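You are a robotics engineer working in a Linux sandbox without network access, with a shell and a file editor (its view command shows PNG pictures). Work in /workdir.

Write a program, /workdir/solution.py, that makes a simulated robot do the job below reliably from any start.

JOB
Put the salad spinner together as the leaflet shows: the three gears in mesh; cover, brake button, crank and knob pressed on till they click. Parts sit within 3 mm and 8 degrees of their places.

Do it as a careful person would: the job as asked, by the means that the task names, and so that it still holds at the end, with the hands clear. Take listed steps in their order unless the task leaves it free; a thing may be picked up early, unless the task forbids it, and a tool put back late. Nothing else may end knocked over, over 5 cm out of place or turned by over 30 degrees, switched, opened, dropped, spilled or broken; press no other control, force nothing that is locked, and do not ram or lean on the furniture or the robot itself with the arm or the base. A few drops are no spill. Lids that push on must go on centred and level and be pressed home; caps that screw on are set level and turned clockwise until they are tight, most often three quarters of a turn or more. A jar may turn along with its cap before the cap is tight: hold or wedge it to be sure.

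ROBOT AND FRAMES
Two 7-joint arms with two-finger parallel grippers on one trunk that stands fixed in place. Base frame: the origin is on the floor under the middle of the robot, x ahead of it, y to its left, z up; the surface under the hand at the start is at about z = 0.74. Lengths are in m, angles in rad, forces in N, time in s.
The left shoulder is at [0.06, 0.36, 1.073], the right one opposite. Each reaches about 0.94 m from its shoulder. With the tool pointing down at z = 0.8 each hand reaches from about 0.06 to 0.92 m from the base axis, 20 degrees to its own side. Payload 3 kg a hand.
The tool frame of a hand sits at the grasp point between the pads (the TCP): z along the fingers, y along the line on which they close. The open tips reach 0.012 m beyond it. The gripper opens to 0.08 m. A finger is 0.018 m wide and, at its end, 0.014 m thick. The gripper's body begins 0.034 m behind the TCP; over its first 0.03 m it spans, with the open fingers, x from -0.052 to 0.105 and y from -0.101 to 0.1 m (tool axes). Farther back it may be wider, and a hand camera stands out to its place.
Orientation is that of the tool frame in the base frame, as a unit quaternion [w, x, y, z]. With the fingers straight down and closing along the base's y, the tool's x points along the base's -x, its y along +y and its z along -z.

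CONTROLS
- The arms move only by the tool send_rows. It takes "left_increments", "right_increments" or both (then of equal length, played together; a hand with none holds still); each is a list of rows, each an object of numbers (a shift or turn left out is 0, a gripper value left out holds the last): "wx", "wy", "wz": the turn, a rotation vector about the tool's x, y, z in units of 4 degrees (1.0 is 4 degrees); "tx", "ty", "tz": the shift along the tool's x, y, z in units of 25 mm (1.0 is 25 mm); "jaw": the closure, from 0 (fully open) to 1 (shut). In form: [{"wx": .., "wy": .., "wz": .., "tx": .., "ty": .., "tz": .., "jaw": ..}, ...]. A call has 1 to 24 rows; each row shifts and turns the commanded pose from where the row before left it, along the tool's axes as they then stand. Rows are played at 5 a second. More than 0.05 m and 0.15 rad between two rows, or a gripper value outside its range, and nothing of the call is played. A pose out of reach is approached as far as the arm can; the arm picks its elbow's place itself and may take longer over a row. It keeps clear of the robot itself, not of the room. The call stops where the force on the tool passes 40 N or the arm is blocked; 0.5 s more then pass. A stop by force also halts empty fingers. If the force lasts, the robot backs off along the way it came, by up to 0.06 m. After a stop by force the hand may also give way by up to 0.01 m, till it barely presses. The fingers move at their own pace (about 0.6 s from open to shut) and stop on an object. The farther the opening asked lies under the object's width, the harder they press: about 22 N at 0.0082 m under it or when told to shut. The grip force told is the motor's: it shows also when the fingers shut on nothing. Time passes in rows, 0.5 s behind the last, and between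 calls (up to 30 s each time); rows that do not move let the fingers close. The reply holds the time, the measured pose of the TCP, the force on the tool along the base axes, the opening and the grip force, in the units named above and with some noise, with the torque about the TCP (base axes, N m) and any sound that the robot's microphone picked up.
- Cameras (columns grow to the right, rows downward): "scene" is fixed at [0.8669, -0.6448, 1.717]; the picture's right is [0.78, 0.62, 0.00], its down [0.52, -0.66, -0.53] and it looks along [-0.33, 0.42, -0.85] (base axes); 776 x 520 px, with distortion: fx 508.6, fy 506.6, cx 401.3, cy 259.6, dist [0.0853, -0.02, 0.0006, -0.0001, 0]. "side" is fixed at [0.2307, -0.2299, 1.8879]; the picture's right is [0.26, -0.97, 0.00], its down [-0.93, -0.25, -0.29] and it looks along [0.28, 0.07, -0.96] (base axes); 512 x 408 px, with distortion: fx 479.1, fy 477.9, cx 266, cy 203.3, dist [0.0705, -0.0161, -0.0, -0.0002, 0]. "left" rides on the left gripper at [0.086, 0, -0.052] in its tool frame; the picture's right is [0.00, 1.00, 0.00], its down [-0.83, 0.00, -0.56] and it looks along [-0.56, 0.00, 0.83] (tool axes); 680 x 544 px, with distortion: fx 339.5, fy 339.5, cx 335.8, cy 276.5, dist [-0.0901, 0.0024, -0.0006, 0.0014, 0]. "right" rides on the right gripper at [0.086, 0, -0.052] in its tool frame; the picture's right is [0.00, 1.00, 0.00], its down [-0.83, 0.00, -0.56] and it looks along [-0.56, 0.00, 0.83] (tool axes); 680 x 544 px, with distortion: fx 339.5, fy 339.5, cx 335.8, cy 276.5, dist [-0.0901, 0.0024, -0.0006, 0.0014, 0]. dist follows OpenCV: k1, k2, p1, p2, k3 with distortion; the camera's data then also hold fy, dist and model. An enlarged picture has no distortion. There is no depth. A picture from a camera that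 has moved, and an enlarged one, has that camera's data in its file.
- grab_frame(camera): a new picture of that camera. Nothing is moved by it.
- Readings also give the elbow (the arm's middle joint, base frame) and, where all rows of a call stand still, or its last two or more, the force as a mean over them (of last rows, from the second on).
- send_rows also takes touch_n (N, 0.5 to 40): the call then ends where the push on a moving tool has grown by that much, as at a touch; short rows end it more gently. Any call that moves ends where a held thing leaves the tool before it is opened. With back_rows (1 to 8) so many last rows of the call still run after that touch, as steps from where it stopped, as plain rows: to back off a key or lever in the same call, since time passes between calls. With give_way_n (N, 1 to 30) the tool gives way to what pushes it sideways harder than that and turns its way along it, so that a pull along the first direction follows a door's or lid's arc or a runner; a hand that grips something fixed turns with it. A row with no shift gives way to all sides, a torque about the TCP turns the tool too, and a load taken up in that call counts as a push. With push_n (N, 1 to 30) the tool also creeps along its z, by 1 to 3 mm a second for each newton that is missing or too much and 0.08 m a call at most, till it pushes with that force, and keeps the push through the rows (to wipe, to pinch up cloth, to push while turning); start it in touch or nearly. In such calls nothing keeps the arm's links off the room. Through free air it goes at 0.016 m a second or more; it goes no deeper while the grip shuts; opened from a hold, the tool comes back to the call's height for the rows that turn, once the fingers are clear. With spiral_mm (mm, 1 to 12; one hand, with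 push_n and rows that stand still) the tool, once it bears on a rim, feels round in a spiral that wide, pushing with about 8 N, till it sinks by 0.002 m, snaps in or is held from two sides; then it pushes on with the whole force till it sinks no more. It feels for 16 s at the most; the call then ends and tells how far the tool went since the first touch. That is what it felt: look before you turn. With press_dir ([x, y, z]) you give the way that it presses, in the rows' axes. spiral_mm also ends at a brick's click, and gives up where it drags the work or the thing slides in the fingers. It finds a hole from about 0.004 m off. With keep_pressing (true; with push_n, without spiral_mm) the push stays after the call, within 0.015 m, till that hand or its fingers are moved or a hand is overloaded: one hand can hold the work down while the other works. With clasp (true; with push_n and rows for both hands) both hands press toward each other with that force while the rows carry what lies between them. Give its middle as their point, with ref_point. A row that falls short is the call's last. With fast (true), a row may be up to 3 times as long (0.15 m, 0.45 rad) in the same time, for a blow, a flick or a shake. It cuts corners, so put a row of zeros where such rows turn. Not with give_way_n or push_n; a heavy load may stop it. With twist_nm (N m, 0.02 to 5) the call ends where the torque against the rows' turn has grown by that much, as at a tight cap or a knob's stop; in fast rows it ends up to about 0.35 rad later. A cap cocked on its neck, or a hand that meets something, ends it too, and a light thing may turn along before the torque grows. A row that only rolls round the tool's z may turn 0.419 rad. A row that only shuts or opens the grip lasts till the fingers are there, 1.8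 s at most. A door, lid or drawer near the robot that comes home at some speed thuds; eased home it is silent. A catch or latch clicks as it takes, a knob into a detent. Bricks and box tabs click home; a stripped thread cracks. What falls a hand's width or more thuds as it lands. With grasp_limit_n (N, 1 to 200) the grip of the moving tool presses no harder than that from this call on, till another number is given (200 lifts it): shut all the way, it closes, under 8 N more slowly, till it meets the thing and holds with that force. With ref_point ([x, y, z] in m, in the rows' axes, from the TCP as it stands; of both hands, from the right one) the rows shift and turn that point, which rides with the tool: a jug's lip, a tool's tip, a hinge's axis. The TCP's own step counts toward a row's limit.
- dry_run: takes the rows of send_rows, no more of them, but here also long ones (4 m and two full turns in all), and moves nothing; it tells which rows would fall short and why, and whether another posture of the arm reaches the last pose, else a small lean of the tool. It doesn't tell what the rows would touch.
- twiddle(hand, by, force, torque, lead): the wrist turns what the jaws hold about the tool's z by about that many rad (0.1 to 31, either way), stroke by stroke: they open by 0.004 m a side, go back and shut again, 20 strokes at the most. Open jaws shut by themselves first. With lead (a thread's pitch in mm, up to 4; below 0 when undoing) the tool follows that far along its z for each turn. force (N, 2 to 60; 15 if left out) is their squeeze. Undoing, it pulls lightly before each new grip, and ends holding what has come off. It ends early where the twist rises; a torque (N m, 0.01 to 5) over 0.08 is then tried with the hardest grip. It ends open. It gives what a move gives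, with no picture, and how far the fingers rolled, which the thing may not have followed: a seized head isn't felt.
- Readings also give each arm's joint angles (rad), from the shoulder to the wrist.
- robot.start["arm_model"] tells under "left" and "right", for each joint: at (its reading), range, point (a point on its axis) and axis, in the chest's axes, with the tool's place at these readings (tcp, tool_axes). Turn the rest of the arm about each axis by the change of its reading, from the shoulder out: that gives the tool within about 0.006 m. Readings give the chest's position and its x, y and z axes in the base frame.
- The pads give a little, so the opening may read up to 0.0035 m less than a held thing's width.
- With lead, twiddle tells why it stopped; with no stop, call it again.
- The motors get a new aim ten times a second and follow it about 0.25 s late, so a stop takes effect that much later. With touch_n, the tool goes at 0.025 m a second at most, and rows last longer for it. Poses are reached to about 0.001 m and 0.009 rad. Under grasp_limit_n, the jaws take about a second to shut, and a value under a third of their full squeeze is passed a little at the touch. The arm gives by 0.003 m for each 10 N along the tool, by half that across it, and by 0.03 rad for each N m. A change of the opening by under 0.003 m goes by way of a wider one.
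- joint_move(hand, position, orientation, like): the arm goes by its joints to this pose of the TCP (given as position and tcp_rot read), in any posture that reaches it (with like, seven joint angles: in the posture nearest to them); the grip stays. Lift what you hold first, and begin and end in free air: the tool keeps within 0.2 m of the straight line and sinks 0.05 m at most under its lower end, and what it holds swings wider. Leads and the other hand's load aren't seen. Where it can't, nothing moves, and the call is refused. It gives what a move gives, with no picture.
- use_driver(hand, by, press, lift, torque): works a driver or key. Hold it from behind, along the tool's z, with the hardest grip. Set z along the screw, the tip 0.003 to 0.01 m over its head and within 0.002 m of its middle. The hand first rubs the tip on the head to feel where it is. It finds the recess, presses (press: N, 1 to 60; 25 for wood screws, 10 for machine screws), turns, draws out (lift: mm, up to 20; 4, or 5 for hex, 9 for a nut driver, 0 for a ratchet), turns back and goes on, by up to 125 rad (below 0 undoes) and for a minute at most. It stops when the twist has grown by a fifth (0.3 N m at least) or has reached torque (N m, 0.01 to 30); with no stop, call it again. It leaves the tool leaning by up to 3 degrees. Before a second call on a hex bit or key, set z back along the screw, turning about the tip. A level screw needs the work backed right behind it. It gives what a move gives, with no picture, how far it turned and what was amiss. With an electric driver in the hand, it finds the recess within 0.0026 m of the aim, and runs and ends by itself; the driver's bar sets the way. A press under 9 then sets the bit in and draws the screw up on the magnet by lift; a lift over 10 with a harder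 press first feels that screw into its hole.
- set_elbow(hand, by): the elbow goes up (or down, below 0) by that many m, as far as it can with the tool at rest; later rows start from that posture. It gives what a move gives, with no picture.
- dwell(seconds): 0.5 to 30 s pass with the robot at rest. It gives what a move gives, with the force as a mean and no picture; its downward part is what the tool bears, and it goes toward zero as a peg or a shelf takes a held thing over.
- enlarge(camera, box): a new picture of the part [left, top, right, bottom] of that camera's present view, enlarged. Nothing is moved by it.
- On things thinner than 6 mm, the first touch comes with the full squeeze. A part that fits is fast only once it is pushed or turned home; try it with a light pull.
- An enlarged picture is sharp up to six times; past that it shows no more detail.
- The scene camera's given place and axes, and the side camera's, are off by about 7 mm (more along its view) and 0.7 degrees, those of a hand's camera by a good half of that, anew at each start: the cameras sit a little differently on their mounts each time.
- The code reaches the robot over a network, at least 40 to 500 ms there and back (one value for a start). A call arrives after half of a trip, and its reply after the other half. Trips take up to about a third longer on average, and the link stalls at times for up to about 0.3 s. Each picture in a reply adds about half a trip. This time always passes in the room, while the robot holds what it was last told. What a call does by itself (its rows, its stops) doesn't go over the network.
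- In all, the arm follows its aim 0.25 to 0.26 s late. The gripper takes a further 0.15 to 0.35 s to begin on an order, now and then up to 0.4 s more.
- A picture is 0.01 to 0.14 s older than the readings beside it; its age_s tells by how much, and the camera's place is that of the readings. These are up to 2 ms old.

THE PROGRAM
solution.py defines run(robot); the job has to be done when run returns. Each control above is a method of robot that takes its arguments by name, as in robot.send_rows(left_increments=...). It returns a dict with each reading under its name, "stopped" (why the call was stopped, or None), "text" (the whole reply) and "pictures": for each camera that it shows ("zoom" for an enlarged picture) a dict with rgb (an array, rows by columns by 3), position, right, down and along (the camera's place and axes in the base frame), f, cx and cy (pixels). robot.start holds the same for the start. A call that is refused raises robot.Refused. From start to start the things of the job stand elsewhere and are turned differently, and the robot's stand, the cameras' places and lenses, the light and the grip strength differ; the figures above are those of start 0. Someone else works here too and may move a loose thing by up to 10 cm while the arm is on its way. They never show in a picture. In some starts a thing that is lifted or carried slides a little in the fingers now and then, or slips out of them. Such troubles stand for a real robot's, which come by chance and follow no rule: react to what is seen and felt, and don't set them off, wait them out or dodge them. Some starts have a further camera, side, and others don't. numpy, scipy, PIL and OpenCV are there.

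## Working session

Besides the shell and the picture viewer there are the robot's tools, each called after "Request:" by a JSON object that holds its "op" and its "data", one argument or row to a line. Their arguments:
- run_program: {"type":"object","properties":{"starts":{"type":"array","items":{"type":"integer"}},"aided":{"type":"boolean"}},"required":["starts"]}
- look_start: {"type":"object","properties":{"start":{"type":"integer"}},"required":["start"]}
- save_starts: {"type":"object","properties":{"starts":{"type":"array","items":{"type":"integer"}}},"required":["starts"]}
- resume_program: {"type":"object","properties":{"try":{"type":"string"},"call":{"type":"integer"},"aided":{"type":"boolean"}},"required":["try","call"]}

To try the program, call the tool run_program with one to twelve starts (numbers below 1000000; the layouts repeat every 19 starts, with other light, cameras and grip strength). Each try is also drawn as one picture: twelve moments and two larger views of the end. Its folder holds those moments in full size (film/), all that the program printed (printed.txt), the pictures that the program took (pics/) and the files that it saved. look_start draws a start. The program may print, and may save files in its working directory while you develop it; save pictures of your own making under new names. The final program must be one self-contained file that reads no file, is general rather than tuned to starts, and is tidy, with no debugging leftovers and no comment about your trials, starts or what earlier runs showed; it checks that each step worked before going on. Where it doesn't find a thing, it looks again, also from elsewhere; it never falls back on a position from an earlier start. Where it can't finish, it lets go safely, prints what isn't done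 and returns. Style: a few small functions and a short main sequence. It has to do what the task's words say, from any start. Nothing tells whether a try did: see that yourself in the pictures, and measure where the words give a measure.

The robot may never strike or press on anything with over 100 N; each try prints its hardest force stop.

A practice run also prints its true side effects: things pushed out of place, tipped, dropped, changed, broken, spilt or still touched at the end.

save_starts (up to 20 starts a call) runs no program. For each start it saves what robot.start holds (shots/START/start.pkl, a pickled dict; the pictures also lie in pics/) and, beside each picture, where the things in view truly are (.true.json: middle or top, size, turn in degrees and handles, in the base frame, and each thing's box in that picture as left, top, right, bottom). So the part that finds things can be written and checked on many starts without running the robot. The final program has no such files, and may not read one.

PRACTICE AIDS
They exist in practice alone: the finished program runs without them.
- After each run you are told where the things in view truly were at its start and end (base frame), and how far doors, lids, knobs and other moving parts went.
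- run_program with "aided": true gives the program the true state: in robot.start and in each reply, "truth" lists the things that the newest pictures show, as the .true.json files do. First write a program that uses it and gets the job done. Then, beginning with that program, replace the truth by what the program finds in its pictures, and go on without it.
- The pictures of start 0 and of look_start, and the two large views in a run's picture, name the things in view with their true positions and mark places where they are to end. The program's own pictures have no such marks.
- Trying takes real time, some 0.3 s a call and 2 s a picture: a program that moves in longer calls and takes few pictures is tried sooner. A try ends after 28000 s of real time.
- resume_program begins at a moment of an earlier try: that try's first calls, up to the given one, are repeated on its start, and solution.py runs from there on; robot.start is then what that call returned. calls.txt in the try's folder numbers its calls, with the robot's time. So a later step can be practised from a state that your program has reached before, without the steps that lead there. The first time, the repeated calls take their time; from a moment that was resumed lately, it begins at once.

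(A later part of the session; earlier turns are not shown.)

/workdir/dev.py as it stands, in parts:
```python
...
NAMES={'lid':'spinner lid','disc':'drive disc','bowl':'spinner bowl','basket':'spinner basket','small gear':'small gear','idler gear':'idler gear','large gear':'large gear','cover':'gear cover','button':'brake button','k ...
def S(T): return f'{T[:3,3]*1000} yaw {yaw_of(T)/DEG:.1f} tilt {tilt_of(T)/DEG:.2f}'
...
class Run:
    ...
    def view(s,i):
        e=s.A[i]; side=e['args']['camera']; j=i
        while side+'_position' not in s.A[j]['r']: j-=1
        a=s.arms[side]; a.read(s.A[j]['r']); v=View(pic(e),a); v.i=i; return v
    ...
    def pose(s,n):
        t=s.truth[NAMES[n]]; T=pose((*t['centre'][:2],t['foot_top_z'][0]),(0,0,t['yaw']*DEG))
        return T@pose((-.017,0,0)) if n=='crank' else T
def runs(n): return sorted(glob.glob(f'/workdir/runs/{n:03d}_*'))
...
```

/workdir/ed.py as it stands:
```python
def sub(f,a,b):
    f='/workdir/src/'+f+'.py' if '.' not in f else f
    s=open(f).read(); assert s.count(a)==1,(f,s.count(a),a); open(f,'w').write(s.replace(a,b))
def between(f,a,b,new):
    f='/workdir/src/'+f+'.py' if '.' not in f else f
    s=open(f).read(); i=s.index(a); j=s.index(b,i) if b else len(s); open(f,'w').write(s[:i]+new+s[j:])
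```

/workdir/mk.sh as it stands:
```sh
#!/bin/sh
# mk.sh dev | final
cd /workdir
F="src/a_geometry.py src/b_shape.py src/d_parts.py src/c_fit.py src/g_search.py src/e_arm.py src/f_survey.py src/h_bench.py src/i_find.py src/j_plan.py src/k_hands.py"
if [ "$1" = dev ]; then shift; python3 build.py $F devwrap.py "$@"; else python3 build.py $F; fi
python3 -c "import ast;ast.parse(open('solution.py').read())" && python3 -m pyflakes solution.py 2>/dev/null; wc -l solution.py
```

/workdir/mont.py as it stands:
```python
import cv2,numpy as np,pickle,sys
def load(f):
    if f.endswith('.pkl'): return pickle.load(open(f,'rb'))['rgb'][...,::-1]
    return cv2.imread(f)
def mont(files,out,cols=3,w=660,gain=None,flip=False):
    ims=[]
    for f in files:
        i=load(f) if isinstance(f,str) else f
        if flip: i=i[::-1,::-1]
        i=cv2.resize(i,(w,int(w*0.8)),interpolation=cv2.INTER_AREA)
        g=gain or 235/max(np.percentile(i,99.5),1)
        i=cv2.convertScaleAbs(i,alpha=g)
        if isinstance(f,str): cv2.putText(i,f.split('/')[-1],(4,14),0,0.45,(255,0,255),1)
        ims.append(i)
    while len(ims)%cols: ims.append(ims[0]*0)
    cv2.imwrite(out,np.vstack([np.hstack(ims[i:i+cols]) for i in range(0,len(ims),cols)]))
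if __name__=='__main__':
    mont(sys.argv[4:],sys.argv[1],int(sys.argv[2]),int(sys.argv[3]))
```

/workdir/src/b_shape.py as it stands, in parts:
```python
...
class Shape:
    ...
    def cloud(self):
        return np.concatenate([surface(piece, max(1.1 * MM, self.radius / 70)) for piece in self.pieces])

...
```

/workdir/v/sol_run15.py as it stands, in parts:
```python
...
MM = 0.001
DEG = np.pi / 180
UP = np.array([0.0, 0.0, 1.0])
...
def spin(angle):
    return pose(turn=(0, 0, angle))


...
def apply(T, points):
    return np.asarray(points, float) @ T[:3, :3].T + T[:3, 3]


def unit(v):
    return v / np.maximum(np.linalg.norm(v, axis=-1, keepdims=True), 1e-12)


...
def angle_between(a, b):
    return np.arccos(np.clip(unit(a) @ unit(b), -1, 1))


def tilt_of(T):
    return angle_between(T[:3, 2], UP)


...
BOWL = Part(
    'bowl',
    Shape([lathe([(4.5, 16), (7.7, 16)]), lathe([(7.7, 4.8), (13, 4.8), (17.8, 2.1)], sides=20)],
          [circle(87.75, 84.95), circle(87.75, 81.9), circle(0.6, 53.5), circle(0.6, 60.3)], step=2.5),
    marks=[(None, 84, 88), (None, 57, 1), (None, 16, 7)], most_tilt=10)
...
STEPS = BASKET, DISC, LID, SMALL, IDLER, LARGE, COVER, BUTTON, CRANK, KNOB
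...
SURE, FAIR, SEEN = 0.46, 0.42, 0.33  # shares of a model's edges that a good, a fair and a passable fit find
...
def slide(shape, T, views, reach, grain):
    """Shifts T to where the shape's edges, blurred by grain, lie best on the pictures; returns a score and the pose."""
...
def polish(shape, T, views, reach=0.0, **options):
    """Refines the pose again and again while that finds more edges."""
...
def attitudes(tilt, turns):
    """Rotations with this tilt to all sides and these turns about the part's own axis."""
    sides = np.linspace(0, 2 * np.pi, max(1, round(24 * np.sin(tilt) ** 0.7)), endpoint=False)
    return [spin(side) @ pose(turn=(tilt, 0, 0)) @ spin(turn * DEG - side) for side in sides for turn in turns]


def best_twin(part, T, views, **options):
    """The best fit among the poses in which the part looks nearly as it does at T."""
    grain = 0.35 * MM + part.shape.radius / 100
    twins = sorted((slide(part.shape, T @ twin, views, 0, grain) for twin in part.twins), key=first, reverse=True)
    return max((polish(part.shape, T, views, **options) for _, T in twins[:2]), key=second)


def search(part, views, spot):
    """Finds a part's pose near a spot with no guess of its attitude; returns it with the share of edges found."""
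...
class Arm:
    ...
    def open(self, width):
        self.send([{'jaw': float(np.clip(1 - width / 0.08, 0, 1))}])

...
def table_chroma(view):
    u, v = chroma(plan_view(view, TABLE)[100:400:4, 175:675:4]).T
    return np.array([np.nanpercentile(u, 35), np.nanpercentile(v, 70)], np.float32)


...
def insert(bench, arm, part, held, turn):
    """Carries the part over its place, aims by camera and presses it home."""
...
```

View /workdir/pics/x.png

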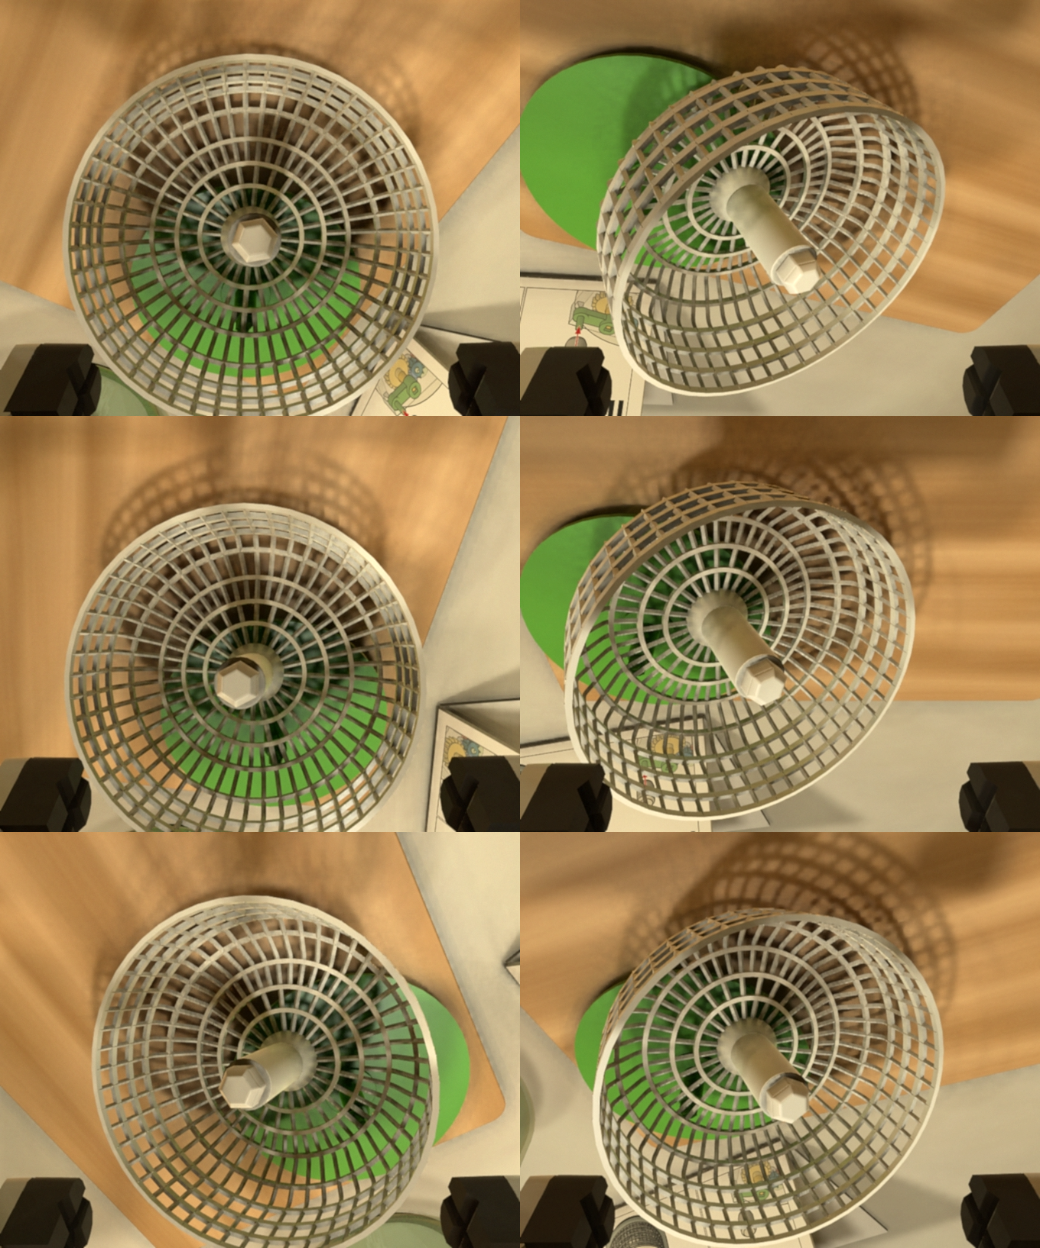

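```bash
cd /workdir; cat > t40.py <<'EOF'
from dev import *
PARTS={p.name:p for p in (BOWL,*STEPS)}
cases=[]
for d in runs(16)+runs(17):
    R=Run(d); F=pickle.load(open(d+'/fits.pkl','rb'))
    for kind,name,T,vs,r,k,P in F:
        if kind!='search' or len(vs)<2: continue
        tr=None
        for e in R.A[:vs[-1][0]+1]:
            for t in e['r'].get('truth',[]):
                if t['name']==NAMES.get(name,NAMES.get(name.split()[-1])): tr=t
        if tr is None: continue
        c=np.array(tr['centre']); p=PARTS[name]
        if np.linalg.norm((c-T)[:2])<.9*p.shape.radius+.015:
            err=np.linalg.norm(apply(r[0],p.shape.middle)-c)*1000; ok=err<5 and abs(tilt_of(r[0])/DEG-tr['tilt'])<5
            if not ok or (tr['tilt']>12 and p.shape.radius>.06):
                print(d[-11:],name,vs[-1][0],'off',(c-T)*1000,'tilt %.0f'%tr['tilt'],'->','ok' if ok else 'BAD err %.0f tilt %.0f'%(err,tilt_of(r[0])/DEG),'q %.2f'%r[1])
                cases.append((d,name,T,vs,c,tr['tilt'],ok,R.arms[vs[0][1]].grey))
pickle.dump(cases,open('cases.pkl','wb'))
EOF
python3 t40.py; cat devload.py | head -30
```

```text
016_start57 brake button 87 off [ 2.    0.   -0.05] tilt 0 -> BAD err 1 tilt 6 q 0.54
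016_start57 disc 317 off [  5.64 -26.92 -10.3 ] tilt 62 -> ok q 0.65
016_start59 disc 210 off [  2.42 -26.88  -9.65] tilt 62 -> ok q 0.63
016_start59 lid 236 off [ 1.   6.  -5.5] tilt 26 -> ok q 0.66
016_start62 lid 255 off [-9.  40.  39.5] tilt 32 -> ok q 0.48
016_start63 lid 389 off [-20.   -3.   37.5] tilt 29 -> ok q 0.65
016_start64 basket 184 off [-0.67 -0.71  0.6 ] tilt 0 -> BAD err 61 tilt 137 q 0.12
016_start64 basket 262 off [-3.  -9.   8.1] tilt 0 -> BAD err 36 tilt 89 q 0.12
016_start65 disc 274 off [ 1.87 -6.69  1.63] tilt 8 -> BAD err 27 tilt 173 q 0.33
016_start65 disc 294 off [18.   59.   67.15] tilt 8 -> BAD err 103 tilt 63 q 0.11
016_start65 disc 300 off [-10.   -21.    17.15] tilt 8 -> BAD err 27 tilt 173 q 0.33
016_start65 disc 306 off [ 70.   -25.   -12.85] tilt 8 -> BAD err 20 tilt 174 q 0.33
016_start65 disc 364 off [38.   57.   55.15] tilt 8 -> BAD err 128 tilt 99 q 0.22
016_start65 lid 437 off [-1.  -1.   3.5] tilt 19 -> ok q 0.69
016_start65 basket 481 off [ 0.4  -0.15 -0.33] tilt 0 -> BAD err 37 tilt 150 q 0.24
016_start65 basket 501 off [ 5.  -2.  -3.9] tilt 0 -> BAD err 39 tilt 150 q 0.26
016_start67 disc 353 off [  8.3  -23.34  -7.38] tilt 57 -> ok q 0.56
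016_start67 lid 399 off [  1.  -18.   51.5] tilt 31 -> BAD err 16 tilt 149 q 0.49
016_start67 lid 413 off [ 1.09 -8.92 13.05] tilt 31 -> ok q 0.65
016_start67 lid 438 off [-0.03 -0.71 -0.15] tilt 31 -> ok q 0.64
016_start75 disc 346 off [ 0.39 -1.21  0.41] tilt 1 -> BAD err 27 tilt 177 q 0.23
016_start75 disc 366 off [ 10.   -18.    16.15] tilt 1 -> BAD err 27 tilt 179 q 0.27
016_start75 disc 372 off [-44.    44.    66.15] tilt 1 -> BAD err 117 tilt 49 q 0.11
016_start75 disc 378 off [40.   60.   54.15] tilt 1 -> BAD err 101 tilt 104 q 0.15
016_start75 disc 417 off [ 26.   -38.    16.15] tilt 1 -> BAD err 28 tilt 177 q 0.41
016_start75 disc 423 off [52.   38.   66.15] tilt 1 -> BAD err 54 tilt 128 q 0.15
016_start75 lid 435 off [ 0.  -3.   5.5] tilt 17 -> ok q 0.67
016_start75 disc 478 off [ 3.03 22.35 22.06] tilt 52 -> BAD err 41 tilt 178 q 0.30
016_start75 disc 504 off [ 19.    20.   -19.85] tilt 52 -> BAD err 33 tilt 172 q 0.32
016_start75 disc 516 off [-55.   -24.    10.15] tilt 52 -> BAD err 43 tilt 164 q 0.29
016_start75 disc 555 off [-15.    16.    10.15] tilt 52 -> ok q 0.30
016_start75 disc 561 off [65.   10.   10.15] tilt 52 -> BAD err 34 tilt 174 q 0.44
016_start75 disc 573 off [ 7.01 22.47 24.73] tilt 52 -> BAD err 26 tilt 2 q 0.33
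016_start75 disc 600 off [  3.    18.   -19.85] tilt 52 -> BAD err 26 tilt 1 q 0.33
016_start75 disc 612 off [-63.   -28.    10.15] tilt 52 -> BAD err 90 tilt 48 q 0.27
016_start75 disc 653 off [ 7.    2.   10.15] tilt 52 -> ok q 0.60
017_start64 lid 296 off [  5.  -15.   51.5] tilt 32 -> BAD err 16 tilt 149 q 0.41
017_start64 lid 329 off [-21.   35.   39.5] tilt 32 -> BAD err 19 tilt 152 q 0.29
017_start64 lid 343 off [-19.  -71.   51.5] tilt 32 -> BAD err 81 tilt 154 q 0.14
017_start64 lid 369 off [ 0.43 -8.69 13.12] tilt 32 -> ok q 0.64
017_start65 lid 319 off [ 14.98 -79.65   3.49] tilt 19 -> BAD err 84 tilt 167 q 0.21
017_start65 lid 358 off [ 0.  -2.   4.5] tilt 19 -> ok q 0.58
017_start67 lid 325 off [  1.  -19.   49.5] tilt 30 -> BAD err 16 tilt 150 q 0.46
017_start67 lid 339 off [-0.06 -8.08 13.36] tilt 30 -> ok q 0.68
017_start67 disc 346 off [  1.51 -28.48  -4.2 ] tilt 57 -> BAD err 36 tilt 174 q 0.35
017_start67 disc 373 off [  1.   -13.   -22.85] tilt 57 -> ok q 0.58
017_start67 lid 428 off [  2.  -20.   49.5] tilt 30 -> ok q 0.66
017_start76 lid 291 off [ -5.  -13.   37.5] tilt 30 -> ok q 0.66
017_start76 disc 297 off [ -3.62 -25.33  -9.95] tilt 62 -> ok q 0.62
017_start77 basket 210 off [-2.  -7.  21.1] tilt 27 -> BAD err 28 tilt 120 q 0.15
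017_start77 basket 283 off [ -4.  -19.   21.1] tilt 27 -> BAD err 43 tilt 62 q 0.15
017_start77 basket 315 off [-2.  -7.  21.1] tilt 27 -> BAD err 21 tilt 120 q 0.16
017_start78 lid 355 off [ 3.  -1.   0.5] tilt 30 -> ok q 0.66
017_start79 lid 248 off [  9.  -14.   39.5] tilt 31 -> ok q 0.68
017_start88 brake button 87 off [-1.    2.   11.95] tilt 0 -> BAD err 1 tilt 5 q 0.54
017_start89 lid 343 off [-13.    1.   44.5] tilt 25 -> BAD err 16 tilt 155 q 0.52
017_start89 disc 349 off [  3.51 -26.39  -9.72] tilt 62 -> ok q 0.63
017_start89 lid 361 off [ 1.07 -7.06 14.4 ] tilt 25 -> ok q 0.60
017_start90 lid 338 off [-49.  -20.    1.5] tilt 32 -> ok q 0.67
import pickle,glob,cv2,numpy as np,os
def rundir(run):
    return run if isinstance(run,str) else glob.glob(f'/workdir/runs/{run:03d}_*')[0]
def load_log(run):
    d=rundir(run)
    log=pickle.load(open(d+'/log.pkl','rb'))
    files=[f for f in sorted(glob.glob(d+'/pics/*.png'),key=lambda f:int(os.path.basename(f).split('_')[0])) if not os.path.basename(f).startswith('000_')]
    need=sum(len(r['pictures']) for n,k,r,t in log[1:])
    files=files[len(files)-need:]
    out=[]
    for i,(n,k,r,tag) in enumerate(log):
        for c,p in r['pictures'].items(): p['file']=f'{d}/pics/000_{c}.png' if i==0 else files.pop(0)
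        out.append(dict(i=i,call=n,args=k,r=r,tag=tag))
    return out
def pic(e,c=None):
    c=c or list(e['r']['pictures'])[0]
    p=dict(e['r']['pictures'][c]); p['rgb']=cv2.imread(p['file'])[...,::-1].copy(); return p
```

```bash
cd /workdir; cat > t41.py <<'EOF'
from dev import *
PARTS={p.name:p for p in (BOWL,*STEPS)}
def load(c):
    d,name,spot,vs,cen,tilt,ok,grey=c; R=Run(d); views=[]
    for k,a in R.arms.items():
        sv=R.views('survey',k)[:3]; a.grey=np.median([table_chroma(v) for v in sv],axis=0)
    for i,side,m in vs: R.arms[side].mount=m; views.append(R.view(i))
    return PARTS[name],views,spot,cen,tilt
if __name__=='__main__':
  for c in pickle.load(open('cases.pkl','rb')):
    if c[0].endswith('77'):
        p,views,spot,cen,tilt=load(c); sh=p.shape; grain=.7*MM+sh.radius/50
        G=[pose(cen)@spin(s*DEG)@pose(turn=(tilt*DEG,0,0))@pose(-sh.middle) for s in range(0,360,5)]
        sc,T=max((slide(sh,T,views,.004,grain) for T in G),key=first); T,q=best_twin(p,polish(sh,T,views)[0],views)
        print('true',S(T),q,'score',[round(slide(sh,T,views,.004,grain*g)[0],3) for g in(1,1.5,2)])
        for g in (1,2):
          for e in (0,2,4,6,8,11):
            o=[]
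            for a in range(0,360,60):
                X=pose(cen)@pose(turn=e*DEG*spin(a*DEG)[:3,0])@pose(-cen)@T
                s,Y=slide(sh,pose(spot-cen)@X,views,.044,grain*g); o.append('%.2f/%2.0f/%.2f'%(s,np.linalg.norm(apply(Y,sh.middle)-cen)*1000,polish(sh,Y,views)[1]))
            print(' g',g,'e',e,*o)
        break
EOF
python3 t41.py
```

```text
true [616.59 229.08 776.11] yaw -109.6 tilt 26.76 0.5218117595807507 score [np.float64(0.42), np.float64(0.284), np.float64(0.142)]
 g 1 e 0 0.05/67/0.09 0.05/67/0.09 0.05/67/0.09 0.05/67/0.09 0.05/67/0.09 0.05/67/0.09
 g 1 e 2 0.05/61/0.10 0.06/59/0.10 0.06/58/0.08 0.05/68/0.09 0.05/65/0.10 0.06/59/0.11
 g 1 e 4 0.06/59/0.09 0.06/80/0.09 0.05/59/0.11 0.07/60/0.10 0.05/67/0.10 0.05/66/0.10
 g 1 e 6 0.05/61/0.09 0.05/80/0.10 0.06/57/0.09 0.08/60/0.09 0.03/67/0.10 0.04/53/0.10
 g 1 e 8 0.16/50/0.10 0.15/46/0.09 0.07/60/0.09 0.06/58/0.10 0.03/65/0.10 0.04/50/0.09
 g 1 e 11 0.07/45/0.08 0.16/51/0.10 0.06/62/0.09 0.08/62/0.10 0.03/67/0.10 0.01/31/0.09
 g 2 e 0 0.24/57/0.10 0.24/57/0.10 0.24/57/0.10 0.24/57/0.10 0.24/57/0.10 0.24/57/0.10
 g 2 e 2 0.23/54/0.09 0.24/55/0.10 0.24/55/0.10 0.24/56/0.10 0.24/56/0.10 0.24/53/0.11
 g 2 e 4 0.24/53/0.10 0.24/52/0.10 0.13/81/0.09 0.12/77/0.09 0.24/56/0.10 0.24/57/0.09
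 g 2 e 6 0.26/52/0.10 0.24/55/0.09 0.14/80/0.09 0.13/77/0.10 0.11/68/0.10 0.24/57/0.09
 g 2 e 8 0.26/48/0.10 0.25/49/0.10 0.16/91/0.08 0.13/83/0.09 0.11/68/0.09 0.25/57/0.09
 g 2 e 11 0.27/49/0.09 0.26/49/0.10 0.17/95/0.10 0.11/74/0.11 0.11/68/0.10 0.25/55/0.11
```

```bash
cd /workdir; cat src/b_shape.py | sed -n '/^class Shape/,$p' | head -50; cat > t42.py <<'EOF'
import sys
from t41 import *
cv2.setNumThreads(1)
def search2(part, views, spot):
    shape = part.shape
    grain = 0.7 * MM + shape.radius / 50
    fits = []
    for tilt in (t * DEG for t in (0, 10, 20, 33, 48, 90, 180, 62, 76, 105, 120, 135, 150, 165) if t <= part.most_tilt):
        guesses=[]
        for R in attitudes(tilt, part.turns):
            T = R @ pose(-shape.middle)
            propped = max(0, -apply(T, shape.cloud[::7])[:, 2].min() - shape.middle[2])
            guesses += [pose(spot + lift * UP) @ T for lift in np.linspace(0, propped, 1 + int(propped / 0.014))]
        slid = [slide(shape, T, views, max(0.025, 0.6 * shape.radius), grain) for T in guesses]
        for _, T in sorted(slid, key=first, reverse=True)[:2]:
            fits.append(best_twin(part, polish(shape, T, views)[0], views))
        if max(found for _, found in fits) > SURE:
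            break
    return max(fits, key=second)
C=[c for c in pickle.load(open('cases.pkl','rb')) if c[5]>12 and not c[0].endswith('016_start75')]
for c in C[int(sys.argv[1])::2]:
    p,views,spot,cen,tilt=load(c); t=time.time(); T,q=search2(p,views,spot)
    err=np.linalg.norm(apply(T,p.shape.middle)-cen)*1000; ok=err<5 and abs(tilt_of(T)/DEG-tilt)<5
    print(c[0][-11:],p.name,c[3][-1][0],np.round((cen-spot)*1000),'tilt %.0f'%tilt,c[6],'->',ok,'%.0f q %.2f %.0fs'%(tilt_of(T)/DEG,q,time.time()-t),flush=True)
EOF
export OMP_NUM_THREADS=1 OPENBLAS_NUM_THREADS=1; python3 t42.py 0 > /tmp/a0 & python3 t42.py 1 > /tmp/a1; wait; sort /tmp/a0 /tmp/a1
```

```text
class Shape:
    """Convex solids, plus lines (rims of holes, wires) and clear solids, which hide nothing."""

    def __init__(self, solids, lines=(), clear=(), step=1.0, hue=None):
        self.solids, self.pieces, self.hue = solids, [*solids, *clear, *lines], hue
        groups = [edges_of(s) for s in self.pieces]
        edges = np.concatenate(groups)
        glass = np.concatenate([np.full(len(g), i >= len(self.solids)) for i, g in enumerate(groups)])
        length = np.linalg.norm(edges[:, 1] - edges[:, 0], axis=1)
        count = np.maximum(np.rint(length / (step * MM)), length > 0.1 * MM).astype(int)
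        index = np.repeat(np.arange(len(edges)), count)
        share = np.concatenate([(np.arange(n) + 0.5) / max(n, 1) for n in count])[:, None]
        e = edges[index]
        self.points = e[:, 0] + share * (e[:, 1] - e[:, 0])
        self.tangents = unit(e[:, 1] - e[:, 0])
        self.normals = e[:, 2:]
        self.crease = (e[:, 2] * e[:, 3]).sum(1) < np.cos(25 * DEG)
        self.glass = glass[index]
        self.hulls = [self.hull(s) for s in self.solids]
        corners = np.concatenate([s.reshape(-1, 3) for s in self.pieces])
        self.middle = (corners.min(0) + corners.max(0)) / 2
        self.radius = np.linalg.norm(corners - self.middle, axis=1).max()

    def cloud(self):
        return np.concatenate([surface(piece, max(1.1 * MM, self.radius / 70)) for piece in self.pieces])

    @staticmethod
    def hull(solid):
        corners = solid.reshape(-1, 3)
        normals = np.unique(edges_of(solid)[:, 2:].reshape(-1, 3).round(4), axis=0)
        middle = (corners.min(0) + corners.max(0)) / 2
        reach = np.linalg.norm(corners - middle, axis=1).max()
        return normals, (corners @ normals.T).max(0) - 0.12 * MM, middle, reach

    def hides(self, points, eye):
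        """Which points cannot be seen from the eye (all in the shape's frame)."""
        rays = eye - points
        way = unit(rays)
        hidden = np.zeros(len(points), bool)
        for normals, offsets, middle, reach in self.hulls:
            near = np.flatnonzero(~hidden & (np.linalg.norm(np.cross(middle - points, way), axis=1) < reach))
            slope = rays[near] @ normals.T
            cut = (offsets - points[near] @ normals.T) / np.where(np.abs(slope) < 1e-9, 1e-9, slope)
            enter = np.where(slope <= -1e-9, cut, 0).max(1, initial=0)
            hidden[near] = enter < np.where(slope > -1e-9, cut, 1).min(1, initial=1)
        return hidden

    def seen(self, eye):
        """Indices of the edge points that show from the eye: those on outlines and on creases."""
016_start57 disc 317 [  6. -27. -10.] tilt 62 True -> True 62 q 0.65 11s
016_start59 disc 210 [  2. -27. -10.] tilt 62 True -> True 62 q 0.63 13s
016_start59 lid 236 [ 1.  6. -5.] tilt 26 True -> True 25 q 0.66 2s
016_start62 lid 255 [-9. 40. 40.] tilt 32 True -> True 32 q 0.48 16s
016_start63 lid 389 [-20.  -3.  38.] tilt 29 True -> True 29 q 0.65 7s
016_start65 lid 437 [-1. -1.  4.] tilt 19 True -> True 20 q 0.69 2s
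016_start67 disc 353 [  8. -23.  -7.] tilt 57 True -> True 56 q 0.56 8s
016_start67 lid 399 [  1. -18.  52.] tilt 31 False -> True 31 q 0.67 16s
016_start67 lid 413 [ 1. -9. 13.] tilt 31 True -> True 31 q 0.65 7s
016_start67 lid 438 [-0. -1. -0.] tilt 31 True -> True 31 q 0.64 6s
017_start64 lid 296 [  5. -15.  52.] tilt 32 False -> True 32 q 0.59 17s
017_start64 lid 329 [-21.  35.  40.] tilt 32 False -> False 149 q 0.42 53s
017_start64 lid 343 [-19. -71.  52.] tilt 32 False -> False 31 q 0.14 52s
017_start64 lid 369 [ 0. -9. 13.] tilt 32 True -> True 32 q 0.64 2s
017_start65 lid 319 [ 15. -80.   3.] tilt 19 False -> False 167 q 0.21 56s
017_start65 lid 358 [ 0. -2.  5.] tilt 19 True -> True 19 q 0.58 2s
017_start67 disc 346 [  2. -28.  -4.] tilt 57 False -> False 174 q 0.35 20s
017_start67 disc 373 [  1. -13. -23.] tilt 57 True -> True 57 q 0.58 11s
017_start67 lid 325 [  1. -19.  50.] tilt 30 False -> True 30 q 0.63 15s
017_start67 lid 339 [-0. -8. 13.] tilt 30 True -> True 30 q 0.68 2s
017_start67 lid 428 [  2. -20.  50.] tilt 30 True -> True 30 q 0.66 15s
017_start76 disc 297 [ -4. -25. -10.] tilt 62 True -> True 62 q 0.62 12s
017_start76 lid 291 [ -5. -13.  38.] tilt 30 True -> True 30 q 0.66 10s
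017_start77 basket 210 [-2. -7. 21.] tilt 27 False -> False 150 q 0.16 29s
017_start77 basket 283 [ -4. -19.  21.] tilt 27 False -> False 121 q 0.15 26s
017_start77 basket 315 [-2. -7. 21.] tilt 27 False -> True 29 q 0.36 27s
017_start78 lid 355 [ 3. -1.  1.] tilt 30 True -> True 30 q 0.66 2s
017_start79 lid 248 [  9. -14.  40.] tilt 31 True -> True 31 q 0.68 11s
017_start89 disc 349 [  4. -26. -10.] tilt 62 True -> True 62 q 0.63 11s
017_start89 lid 343 [-13.   1.  45.] tilt 25 False -> True 25 q 0.64 14s
017_start89 lid 361 [ 1. -7. 14.] tilt 25 True -> True 25 q 0.60 6s
017_start90 lid 338 [-49. -20.   2.] tilt 32 True -> True 32 q 0.67 14s
```

```bash
cd /workdir; sed -i 's/s,Y=slide(sh,pose(spot-cen)@X/s,Y=slide(sh,pose((.004,.006,-.003))@X/; s/for g in (1,2):/for g in (.7,1,1.4):/; s/for e in (0,2,4,6,8,11)/for e in (0,2,4,6,8)/' t41.py; python3 t41.py
```

```text
true [616.59 229.08 776.11] yaw -109.6 tilt 26.76 0.5218117595807507 score [np.float64(0.42), np.float64(0.284), np.float64(0.142)]
 g 0.7 e 0 0.36/ 2/0.53 0.36/ 2/0.53 0.36/ 2/0.53 0.36/ 2/0.53 0.36/ 2/0.53 0.36/ 2/0.53
 g 0.7 e 2 0.38/ 1/0.52 0.34/ 2/0.51 0.34/ 2/0.52 0.34/ 2/0.52 0.35/ 1/0.53 0.40/ 1/0.52
 g 0.7 e 4 0.38/ 1/0.52 0.32/ 2/0.53 0.31/ 4/0.34 0.31/ 3/0.53 0.33/ 3/0.52 0.38/ 1/0.52
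 g 0.7 e 6 0.34/ 3/0.51 0.28/ 5/0.52 0.29/ 4/0.34 0.27/ 5/0.27 0.29/ 4/0.23 0.36/ 3/0.29
 g 0.7 e 8 0.29/ 5/0.27 0.24/ 5/0.31 0.28/ 6/0.27 0.26/ 6/0.25 0.26/ 5/0.21 0.34/ 4/0.29
 g 1 e 0 0.34/ 3/0.52 0.34/ 3/0.52 0.34/ 3/0.52 0.34/ 3/0.52 0.34/ 3/0.52 0.34/ 3/0.52
 g 1 e 2 0.37/ 1/0.51 0.34/ 2/0.52 0.32/ 2/0.52 0.33/ 3/0.52 0.33/ 1/0.53 0.38/ 1/0.53
 g 1 e 4 0.36/ 2/0.52 0.30/ 3/0.51 0.28/ 3/0.52 0.30/ 3/0.52 0.32/ 3/0.53 0.37/ 2/0.31
 g 1 e 6 0.33/ 4/0.29 0.26/ 4/0.52 0.27/ 5/0.33 0.26/ 5/0.28 0.27/ 4/0.24 0.32/ 3/0.31
 g 1 e 8 0.30/ 4/0.27 0.22/ 5/0.25 0.24/ 5/0.33 0.24/ 6/0.25 0.26/ 6/0.21 0.32/ 4/0.21
 g 1.4 e 0 0.27/ 2/0.51 0.27/ 2/0.51 0.27/ 2/0.51 0.27/ 2/0.51 0.27/ 2/0.51 0.27/ 2/0.51
 g 1.4 e 2 0.27/ 4/0.52 0.11/53/0.10 0.12/51/0.10 0.26/ 2/0.52 0.29/ 2/0.53 0.29/ 2/0.53
 g 1.4 e 4 0.29/ 4/0.52 0.11/53/0.08 0.11/57/0.08 0.10/56/0.11 0.25/ 2/0.52 0.12/52/0.11
 g 1.4 e 6 0.25/ 4/0.52 0.09/53/0.10 0.10/53/0.10 0.12/58/0.10 0.06/56/0.10 0.25/ 3/0.30
 g 1.4 e 8 0.13/57/0.11 0.20/44/0.10 0.09/55/0.09 0.08/69/0.10 0.07/58/0.11 0.26/ 5/0.28
```

```bash
cd /workdir; cat > t43.py <<'EOF'
from t41 import *
for c in pickle.load(open('cases.pkl','rb')):
    if c[0].endswith('77'):
        part,views,spot,cen,tl=load(c); shape=part.shape; grain=.7*MM+shape.radius/50
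        ax=np.array([.61659,.22908,.77611]); ax=unit(cen-ax)
        for tilt in (20*DEG,33*DEG):
            G=[]
            for R in attitudes(tilt, part.turns):
                T = R @ pose(-shape.middle)
                propped = max(0, -apply(T, shape.cloud[::7])[:, 2].min() - shape.middle[2])
                G += [(lift,pose(spot + lift * UP) @ T) for lift in np.linspace(0, propped, 1 + int(propped / 0.014))]
            for g in (1,.7):
              sl=sorted([(*slide(shape,T,views,.044,grain*g),l,angle_between(T[:3,2],ax)/DEG) for l,T in G],key=first,reverse=True)
              print(round(tilt/DEG),g,' | '.join('%.2f l%.0f a%.0f d%.0f q%.2f'%(s,l*1000,a,np.linalg.norm(apply(T,shape.middle)-cen)*1000,polish(shape,T,views)[1]) for s,T,l,a in sl[:4]))
EOF
python3 t43.py
```

```text
20 1 0.22 l0 a45 d31 q0.10 | 0.21 l0 a41 d32 q0.10 | 0.20 l0 a37 d57 q0.09 | 0.19 l0 a28 d69 q0.08
20 0.7 0.15 l0 a28 d66 q0.08 | 0.15 l0 a45 d33 q0.10 | 0.13 l0 a11 d45 q0.09 | 0.13 l0 a41 d32 q0.10
33 1 0.26 l21 a48 d22 q0.12 | 0.24 l21 a54 d24 q0.11 | 0.23 l21 a58 d20 q0.12 | 0.23 l0 a58 d23 q0.12
33 0.7 0.25 l21 a7 d6 q0.30 | 0.21 l21 a12 d7 q0.18 | 0.20 l21 a48 d23 q0.12 | 0.18 l21 a54 d24 q0.12
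20 1 0.17 l0 a33 d40 q0.10 | 0.16 l0 a45 d30 q0.11 | 0.15 l0 a41 d33 q0.12 | 0.15 l0 a44 d28 q0.10
20 0.7 0.17 l0 a7 d36 q0.15 | 0.13 l0 a33 d41 q0.10 | 0.11 l0 a41 d33 q0.11 | 0.09 l0 a44 d29 q0.11
33 1 0.20 l21 a48 d22 q0.11 | 0.19 l0 a48 d62 q0.11 | 0.19 l21 a54 d23 q0.12 | 0.18 l21 a59 d24 q0.09
33 0.7 0.17 l21 a48 d22 q0.12 | 0.16 l21 a50 d31 q0.12 | 0.15 l21 a59 d24 q0.11 | 0.15 l21 a54 d22 q0.12
20 1 0.20 l0 a46 d43 q0.11 | 0.20 l0 a41 d32 q0.12 | 0.19 l0 a45 d40 q0.12 | 0.18 l0 a44 d42 q0.10
20 0.7 0.15 l0 a41 d40 q0.10 | 0.15 l0 a46 d45 q0.12 | 0.14 l0 a45 d32 q0.10 | 0.11 l0 a28 d44 q0.09
33 1 0.25 l21 a7 d4 q0.36 | 0.21 l21 a54 d30 q0.12 | 0.21 l0 a48 d49 q0.10 | 0.20 l21 a58 d23 q0.10
33 0.7 0.27 l21 a7 d3 q0.36 | 0.25 l21 a12 d7 q0.22 | 0.17 l21 a54 d28 q0.12 | 0.17 l21 a58 d22 q0.12
```

```bash
cd /workdir; cp src/g_search.py /tmp/g_old.py; cat > /tmp/e.py <<'EOF'
import sys; sys.path.insert(0,'/workdir')
from ed import *
between('g_search','def attitudes','def best_twin','''TILTS = 0, 10, 20, 33, 48, 90, 180, 27, 15, 40, 62, 55, 76, 105, 120, 135, 150, 165  # the commonest first


def guesses(part, tilt, spot):
    """Poses with the part's middle at or over the spot and this tilt to all sides; a tilt may prop the middle up."""
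    shape, count = part.shape, (24 if len(part.turns) > 1 else 44) * np.sin(tilt) ** 0.7
    for side, turn in itertools.product(np.linspace(0, 2 * np.pi, max(1, round(count)), endpoint=False), part.turns):
        T = spin(side) @ pose(turn=(tilt, 0, 0)) @ spin(turn * DEG - side) @ pose(-shape.middle)
        propped = max(0, -(shape.cloud[::7] @ T[2, :3]).min() - T[2, 3] - shape.middle[2])
        yield from (pose(spot + lift * UP) @ T for lift in np.linspace(0, propped, 1 + int(propped / 0.014)))


''')
between('g_search','    for tilt in (t * DEG','        for _, T in sorted','''    for tilt in (tilt * DEG for tilt in TILTS if tilt <= part.most_tilt):
        slid = [slide(shape, T, views, max(0.025, 0.6 * shape.radius), grain) for T in guesses(part, tilt, spot)]
''')
EOF
python3 /tmp/e.py; grep -n attitudes src/*.py; tail -36 src/g_search.py; sed -i 's/T,q=search2(/T,q=search(/' t42.py; export OMP_NUM_THREADS=1 OPENBLAS_NUM_THREADS=1; python3 t42.py 0 > /tmp/a0 & python3 t42.py 1 > /tmp/a1; wait; sort /tmp/a0 /tmp/a1 | grep -v "True -> True"; grep -c "True -> True" /tmp/a0 /tmp/a1
```

```text
            break
        T, found = again, more
    return T, found


TILTS = 0, 10, 20, 33, 48, 90, 180, 27, 15, 40, 62, 55, 76, 105, 120, 135, 150, 165  # the commonest first


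def guesses(part, tilt, spot):
    """Poses with the part's middle at or over the spot and this tilt to all sides; a tilt may prop the middle up."""
    shape, count = part.shape, (24 if len(part.turns) > 1 else 44) * np.sin(tilt) ** 0.7
    for side, turn in itertools.product(np.linspace(0, 2 * np.pi, max(1, round(count)), endpoint=False), part.turns):
        T = spin(side) @ pose(turn=(tilt, 0, 0)) @ spin(turn * DEG - side) @ pose(-shape.middle)
        propped = max(0, -(shape.cloud[::7] @ T[2, :3]).min() - T[2, 3] - shape.middle[2])
        yield from (pose(spot + lift * UP) @ T for lift in np.linspace(0, propped, 1 + int(propped / 0.014)))


def best_twin(part, T, views, **options):
    """The best fit among the poses in which the part looks nearly as it does at T."""
    grain = 0.35 * MM + part.shape.radius / 100
    twins = sorted((slide(part.shape, T @ twin, views, 0, grain) for twin in part.twins), key=first, reverse=True)
    return max((polish(part.shape, T, views, **options) for _, T in twins[:2]), key=second)


def search(part, views, spot):
    """Finds a part's pose near a spot with no guess of its attitude; returns it with the share of edges found."""
    shape = part.shape
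    grain = 0.7 * MM + shape.radius / 50
    fits = []
    for tilt in (tilt * DEG for tilt in TILTS if tilt <= part.most_tilt):
        slid = [slide(shape, T, views, max(0.025, 0.6 * shape.radius), grain) for T in guesses(part, tilt, spot)]
        for _, T in sorted(slid, key=first, reverse=True)[:2]:
            fits.append(best_twin(part, polish(shape, T, views)[0], views))
        if max(found for _, found in fits) > SURE:
            break
    return max(fits, key=second)
016_start67 lid 399 [  1. -18.  52.] tilt 31 False -> True 31 q 0.67 14s
017_start64 lid 296 [  5. -15.  52.] tilt 32 False -> True 32 q 0.59 15s
017_start64 lid 329 [-21.  35.  40.] tilt 32 False -> True 32 q 0.63 27s
017_start64 lid 343 [-19. -71.  52.] tilt 32 False -> False 21 q 0.17 70s
017_start65 lid 319 [ 15. -80.   3.] tilt 19 False -> False 166 q 0.21 73s
017_start67 disc 346 [  2. -28.  -4.] tilt 57 False -> True 57 q 0.59 17s
017_start67 lid 325 [  1. -19.  50.] tilt 30 False -> True 30 q 0.63 14s
017_start77 basket 210 [-2. -7. 21.] tilt 27 False -> True 27 q 0.52 14s
017_start77 basket 283 [ -4. -19.  21.] tilt 27 False -> True 27 q 0.34 33s
017_start77 basket 315 [-2. -7. 21.] tilt 27 False -> True 27 q 0.52 7s
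017_start89 lid 343 [-13.   1.  45.] tilt 25 False -> True 25 q 0.64 10s
/tmp/a0:9
/tmp/a1:12
```

```bash
cd /workdir; cat > t44.py <<'EOF'
import sys
from t41 import *
cv2.setNumThreads(1)
n=bad=0; tt=0
for d in (runs(16)+runs(17))[int(sys.argv[1])::2]:
    R=Run(d); F=pickle.load(open(d+'/fits.pkl','rb'))
    for k,a in R.arms.items(): a.grey=np.median([table_chroma(v) for v in R.views('survey',k)[:3]],axis=0)
    for kind,name,spot,vs,r,k,P in F:
        if kind!='search' or len(vs)<2 or r[1]<.42 or vs[-1][0]>125 or tilt_of(r[0])<4*DEG: continue
        views=[]
        for i,side,m in vs: R.arms[side].mount=m; views.append(R.view(i))
        p=PARTS[name]; t=time.time(); T,q=search(p,views,spot); tt+=time.time()-t; n+=1
        e=np.linalg.norm(apply(T,p.shape.middle)-apply(r[0],p.shape.middle))*1000; a=angle_between(T[:3,2],r[0][:3,2])/DEG
        if e>1 or a>3 or q<r[1]-.04: bad+=1; print(d[-11:],name,'e %.1f a %.0f q %.2f->%.2f tilt %.0f->%.0f'%(e,a,r[1],q,tilt_of(r[0])/DEG,tilt_of(T)/DEG),'true',R.truth[NAMES.get(name,NAMES.get(name.split()[-1]))]['tilt'],flush=True)
print(n,bad,tt/n)
EOF
export OMP_NUM_THREADS=1 OPENBLAS_NUM_THREADS=1; timeout 570 python3 t44.py 0 > /tmp/a0 & timeout 570 python3 t44.py 1 > /tmp/a1; wait; cat /tmp/a0 /tmp/a1
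```

```text
27 0 5.788451742242883
19 0 6.361059364519622
```

```bash
cd /workdir; ./mk.sh final; awk 'length>120' solution.py | wc -l; grep -n -i -E "start [0-9]|trial|debug|truth|run [0-9]|open\(['\"]|pickle|TODO" solution.py; sed -n 60,150p solution.py; sed -n '/def seen/,/^# ---/p' solution.py | head -16; python3 fake.py 3 2>&1 | tail -4
```

```text
1506 solution.py
0

def apply(T, points):
    return np.asarray(points, float) @ T[:3, :3].T + T[:3, 3]


def unit(v):
    return v / np.maximum(np.linalg.norm(v, axis=-1, keepdims=True), 1e-12)


def turn_of(T):
    return Rotation.from_matrix(T[:3, :3]).as_rotvec()


def angle_of(T):
    return np.linalg.norm(turn_of(T))


def yaw_of(T):
    return np.arctan2(T[1, 0] - T[0, 1], T[0, 0] + T[1, 1])


def angle_between(a, b):
    return np.arccos(np.clip(unit(a) @ unit(b), -1, 1))


def tilt_of(T):
    return angle_between(T[:3, 2], UP)


def distance(A, B):
    return np.linalg.norm(A[:3, 3] - B[:3, 3])


def wrap(angle, period=2 * np.pi):
    return (angle + period / 2) % period - period / 2


# ---------------------------------------------------------------- solid models

def loft(outlines, heights, at=(0, 0), turn=0.0):
    """A convex solid from outlines (mm, anticlockwise) stacked at these heights."""
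    rings = [np.c_[np.array(o, float), np.full(len(o), z)] for o, z in zip(outlines, heights)]
    return apply(pose((*at, 0), (0, 0, turn)), rings) * MM


def lathe(profile, at=(0, 0), sides=40):
    """A round or regular solid from (height, radius to the flats) pairs."""
    a = (np.arange(sides) + 0.5) * 2 * np.pi / sides
    ring = np.c_[np.cos(a), np.sin(a)] / np.cos(np.pi / sides) ** (1 if sides < 9 else 0.33)
    return loft([ring * r for _, r in profile], [z for z, _ in profile], at)


def block(x0, x1, y0, y1, z0, z1):
    return loft([[(x0, y0), (x1, y0), (x1, y1), (x0, y1)]] * 2, (z0, z1))


def edges_of(solid):
    """Every edge of a solid as (one end, other end, normal of one face, normal of the other)."""
    ahead = np.roll(solid, -1, 1)
    if len(solid) == 1:
        up = np.broadcast_to(UP, solid.shape)
        return np.stack([solid, ahead, up, unit(np.cross(UP, ahead - solid)) * 1e-3 + up * 1e-3], 2).reshape(-1, 4, 3)
    sides = unit(np.cross(ahead[1:] - solid[:-1], solid[1:] - ahead[:-1]))
    cap = np.broadcast_to(UP, (1, *solid.shape[1:]))
    level = np.stack([solid, ahead, np.concatenate([-cap, sides]), np.concatenate([sides, cap])], 2)
    steep = np.stack([solid[:-1], solid[1:], np.roll(sides, 1, 1), sides], 2)
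    return np.concatenate([level.reshape(-1, 4, 3), steep.reshape(-1, 4, 3)])


def surface(solid, step):
    """Points all over a solid's faces (or along a line), at most a step apart."""
    def filled(a, b):
        return np.linspace(a, b, 2 + int(np.linalg.norm(a - b, axis=-1).max() / step))
    rings = filled(solid, np.roll(solid, -1, 1)).swapaxes(0, 1)
    if len(solid) > 1:
        rings = [0 * rings[0] + solid[0].mean(0), *rings, 0 * rings[0] + solid[-1].mean(0)]
        rings = np.concatenate([filled(a, b) for a, b in zip(rings, rings[1:])])
    points = rings.reshape(-1, 3)
    return points[np.unique(np.rint(points / step * 1.4), axis=0, return_index=True)[1]]


class Shape:
    """Convex solids, plus lines (rims of holes, wires) and clear solids, which hide nothing."""

    def __init__(self, solids, lines=(), clear=(), step=1.0, hue=None):
        self.solids, self.pieces, self.hue = solids, [*solids, *clear, *lines], hue
        groups = [edges_of(s) for s in self.pieces]
        edges = np.concatenate(groups)
        glass = np.concatenate([np.full(len(g), i >= len(self.solids)) for i, g in enumerate(groups)])
        length = np.linalg.norm(edges[:, 1] - edges[:, 0], axis=1)
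        count = np.maximum(np.rint(length / (step * MM)), length > 0.1 * MM).astype(int)
    def seen(self, eye):
        """Indices of the edge points that show from the eye: those on outlines and on creases."""
        facing = np.einsum('nkj,nj->nk', self.normals, eye - self.points) > 0
        shown = np.flatnonzero((facing[:, 0] != facing[:, 1]) | self.crease & (facing[:, 0] | self.glass))
        return shown[~self.hides(self.points[shown], eye)]


# ---------------------------------------------------------------- the parts (measures in mm)
3: bas:l0/0 dis:l0/0 lid:r0/0 sma:l0/0 idl:l0/0 lar:r0/0 cov:r0/0 bra:r0/0 cra:r0/0 kno:r0/0 153 s 23
```

```bash
cd /workdir; cp solution.py v/sol_run18.py
```

```text
(no output)
```

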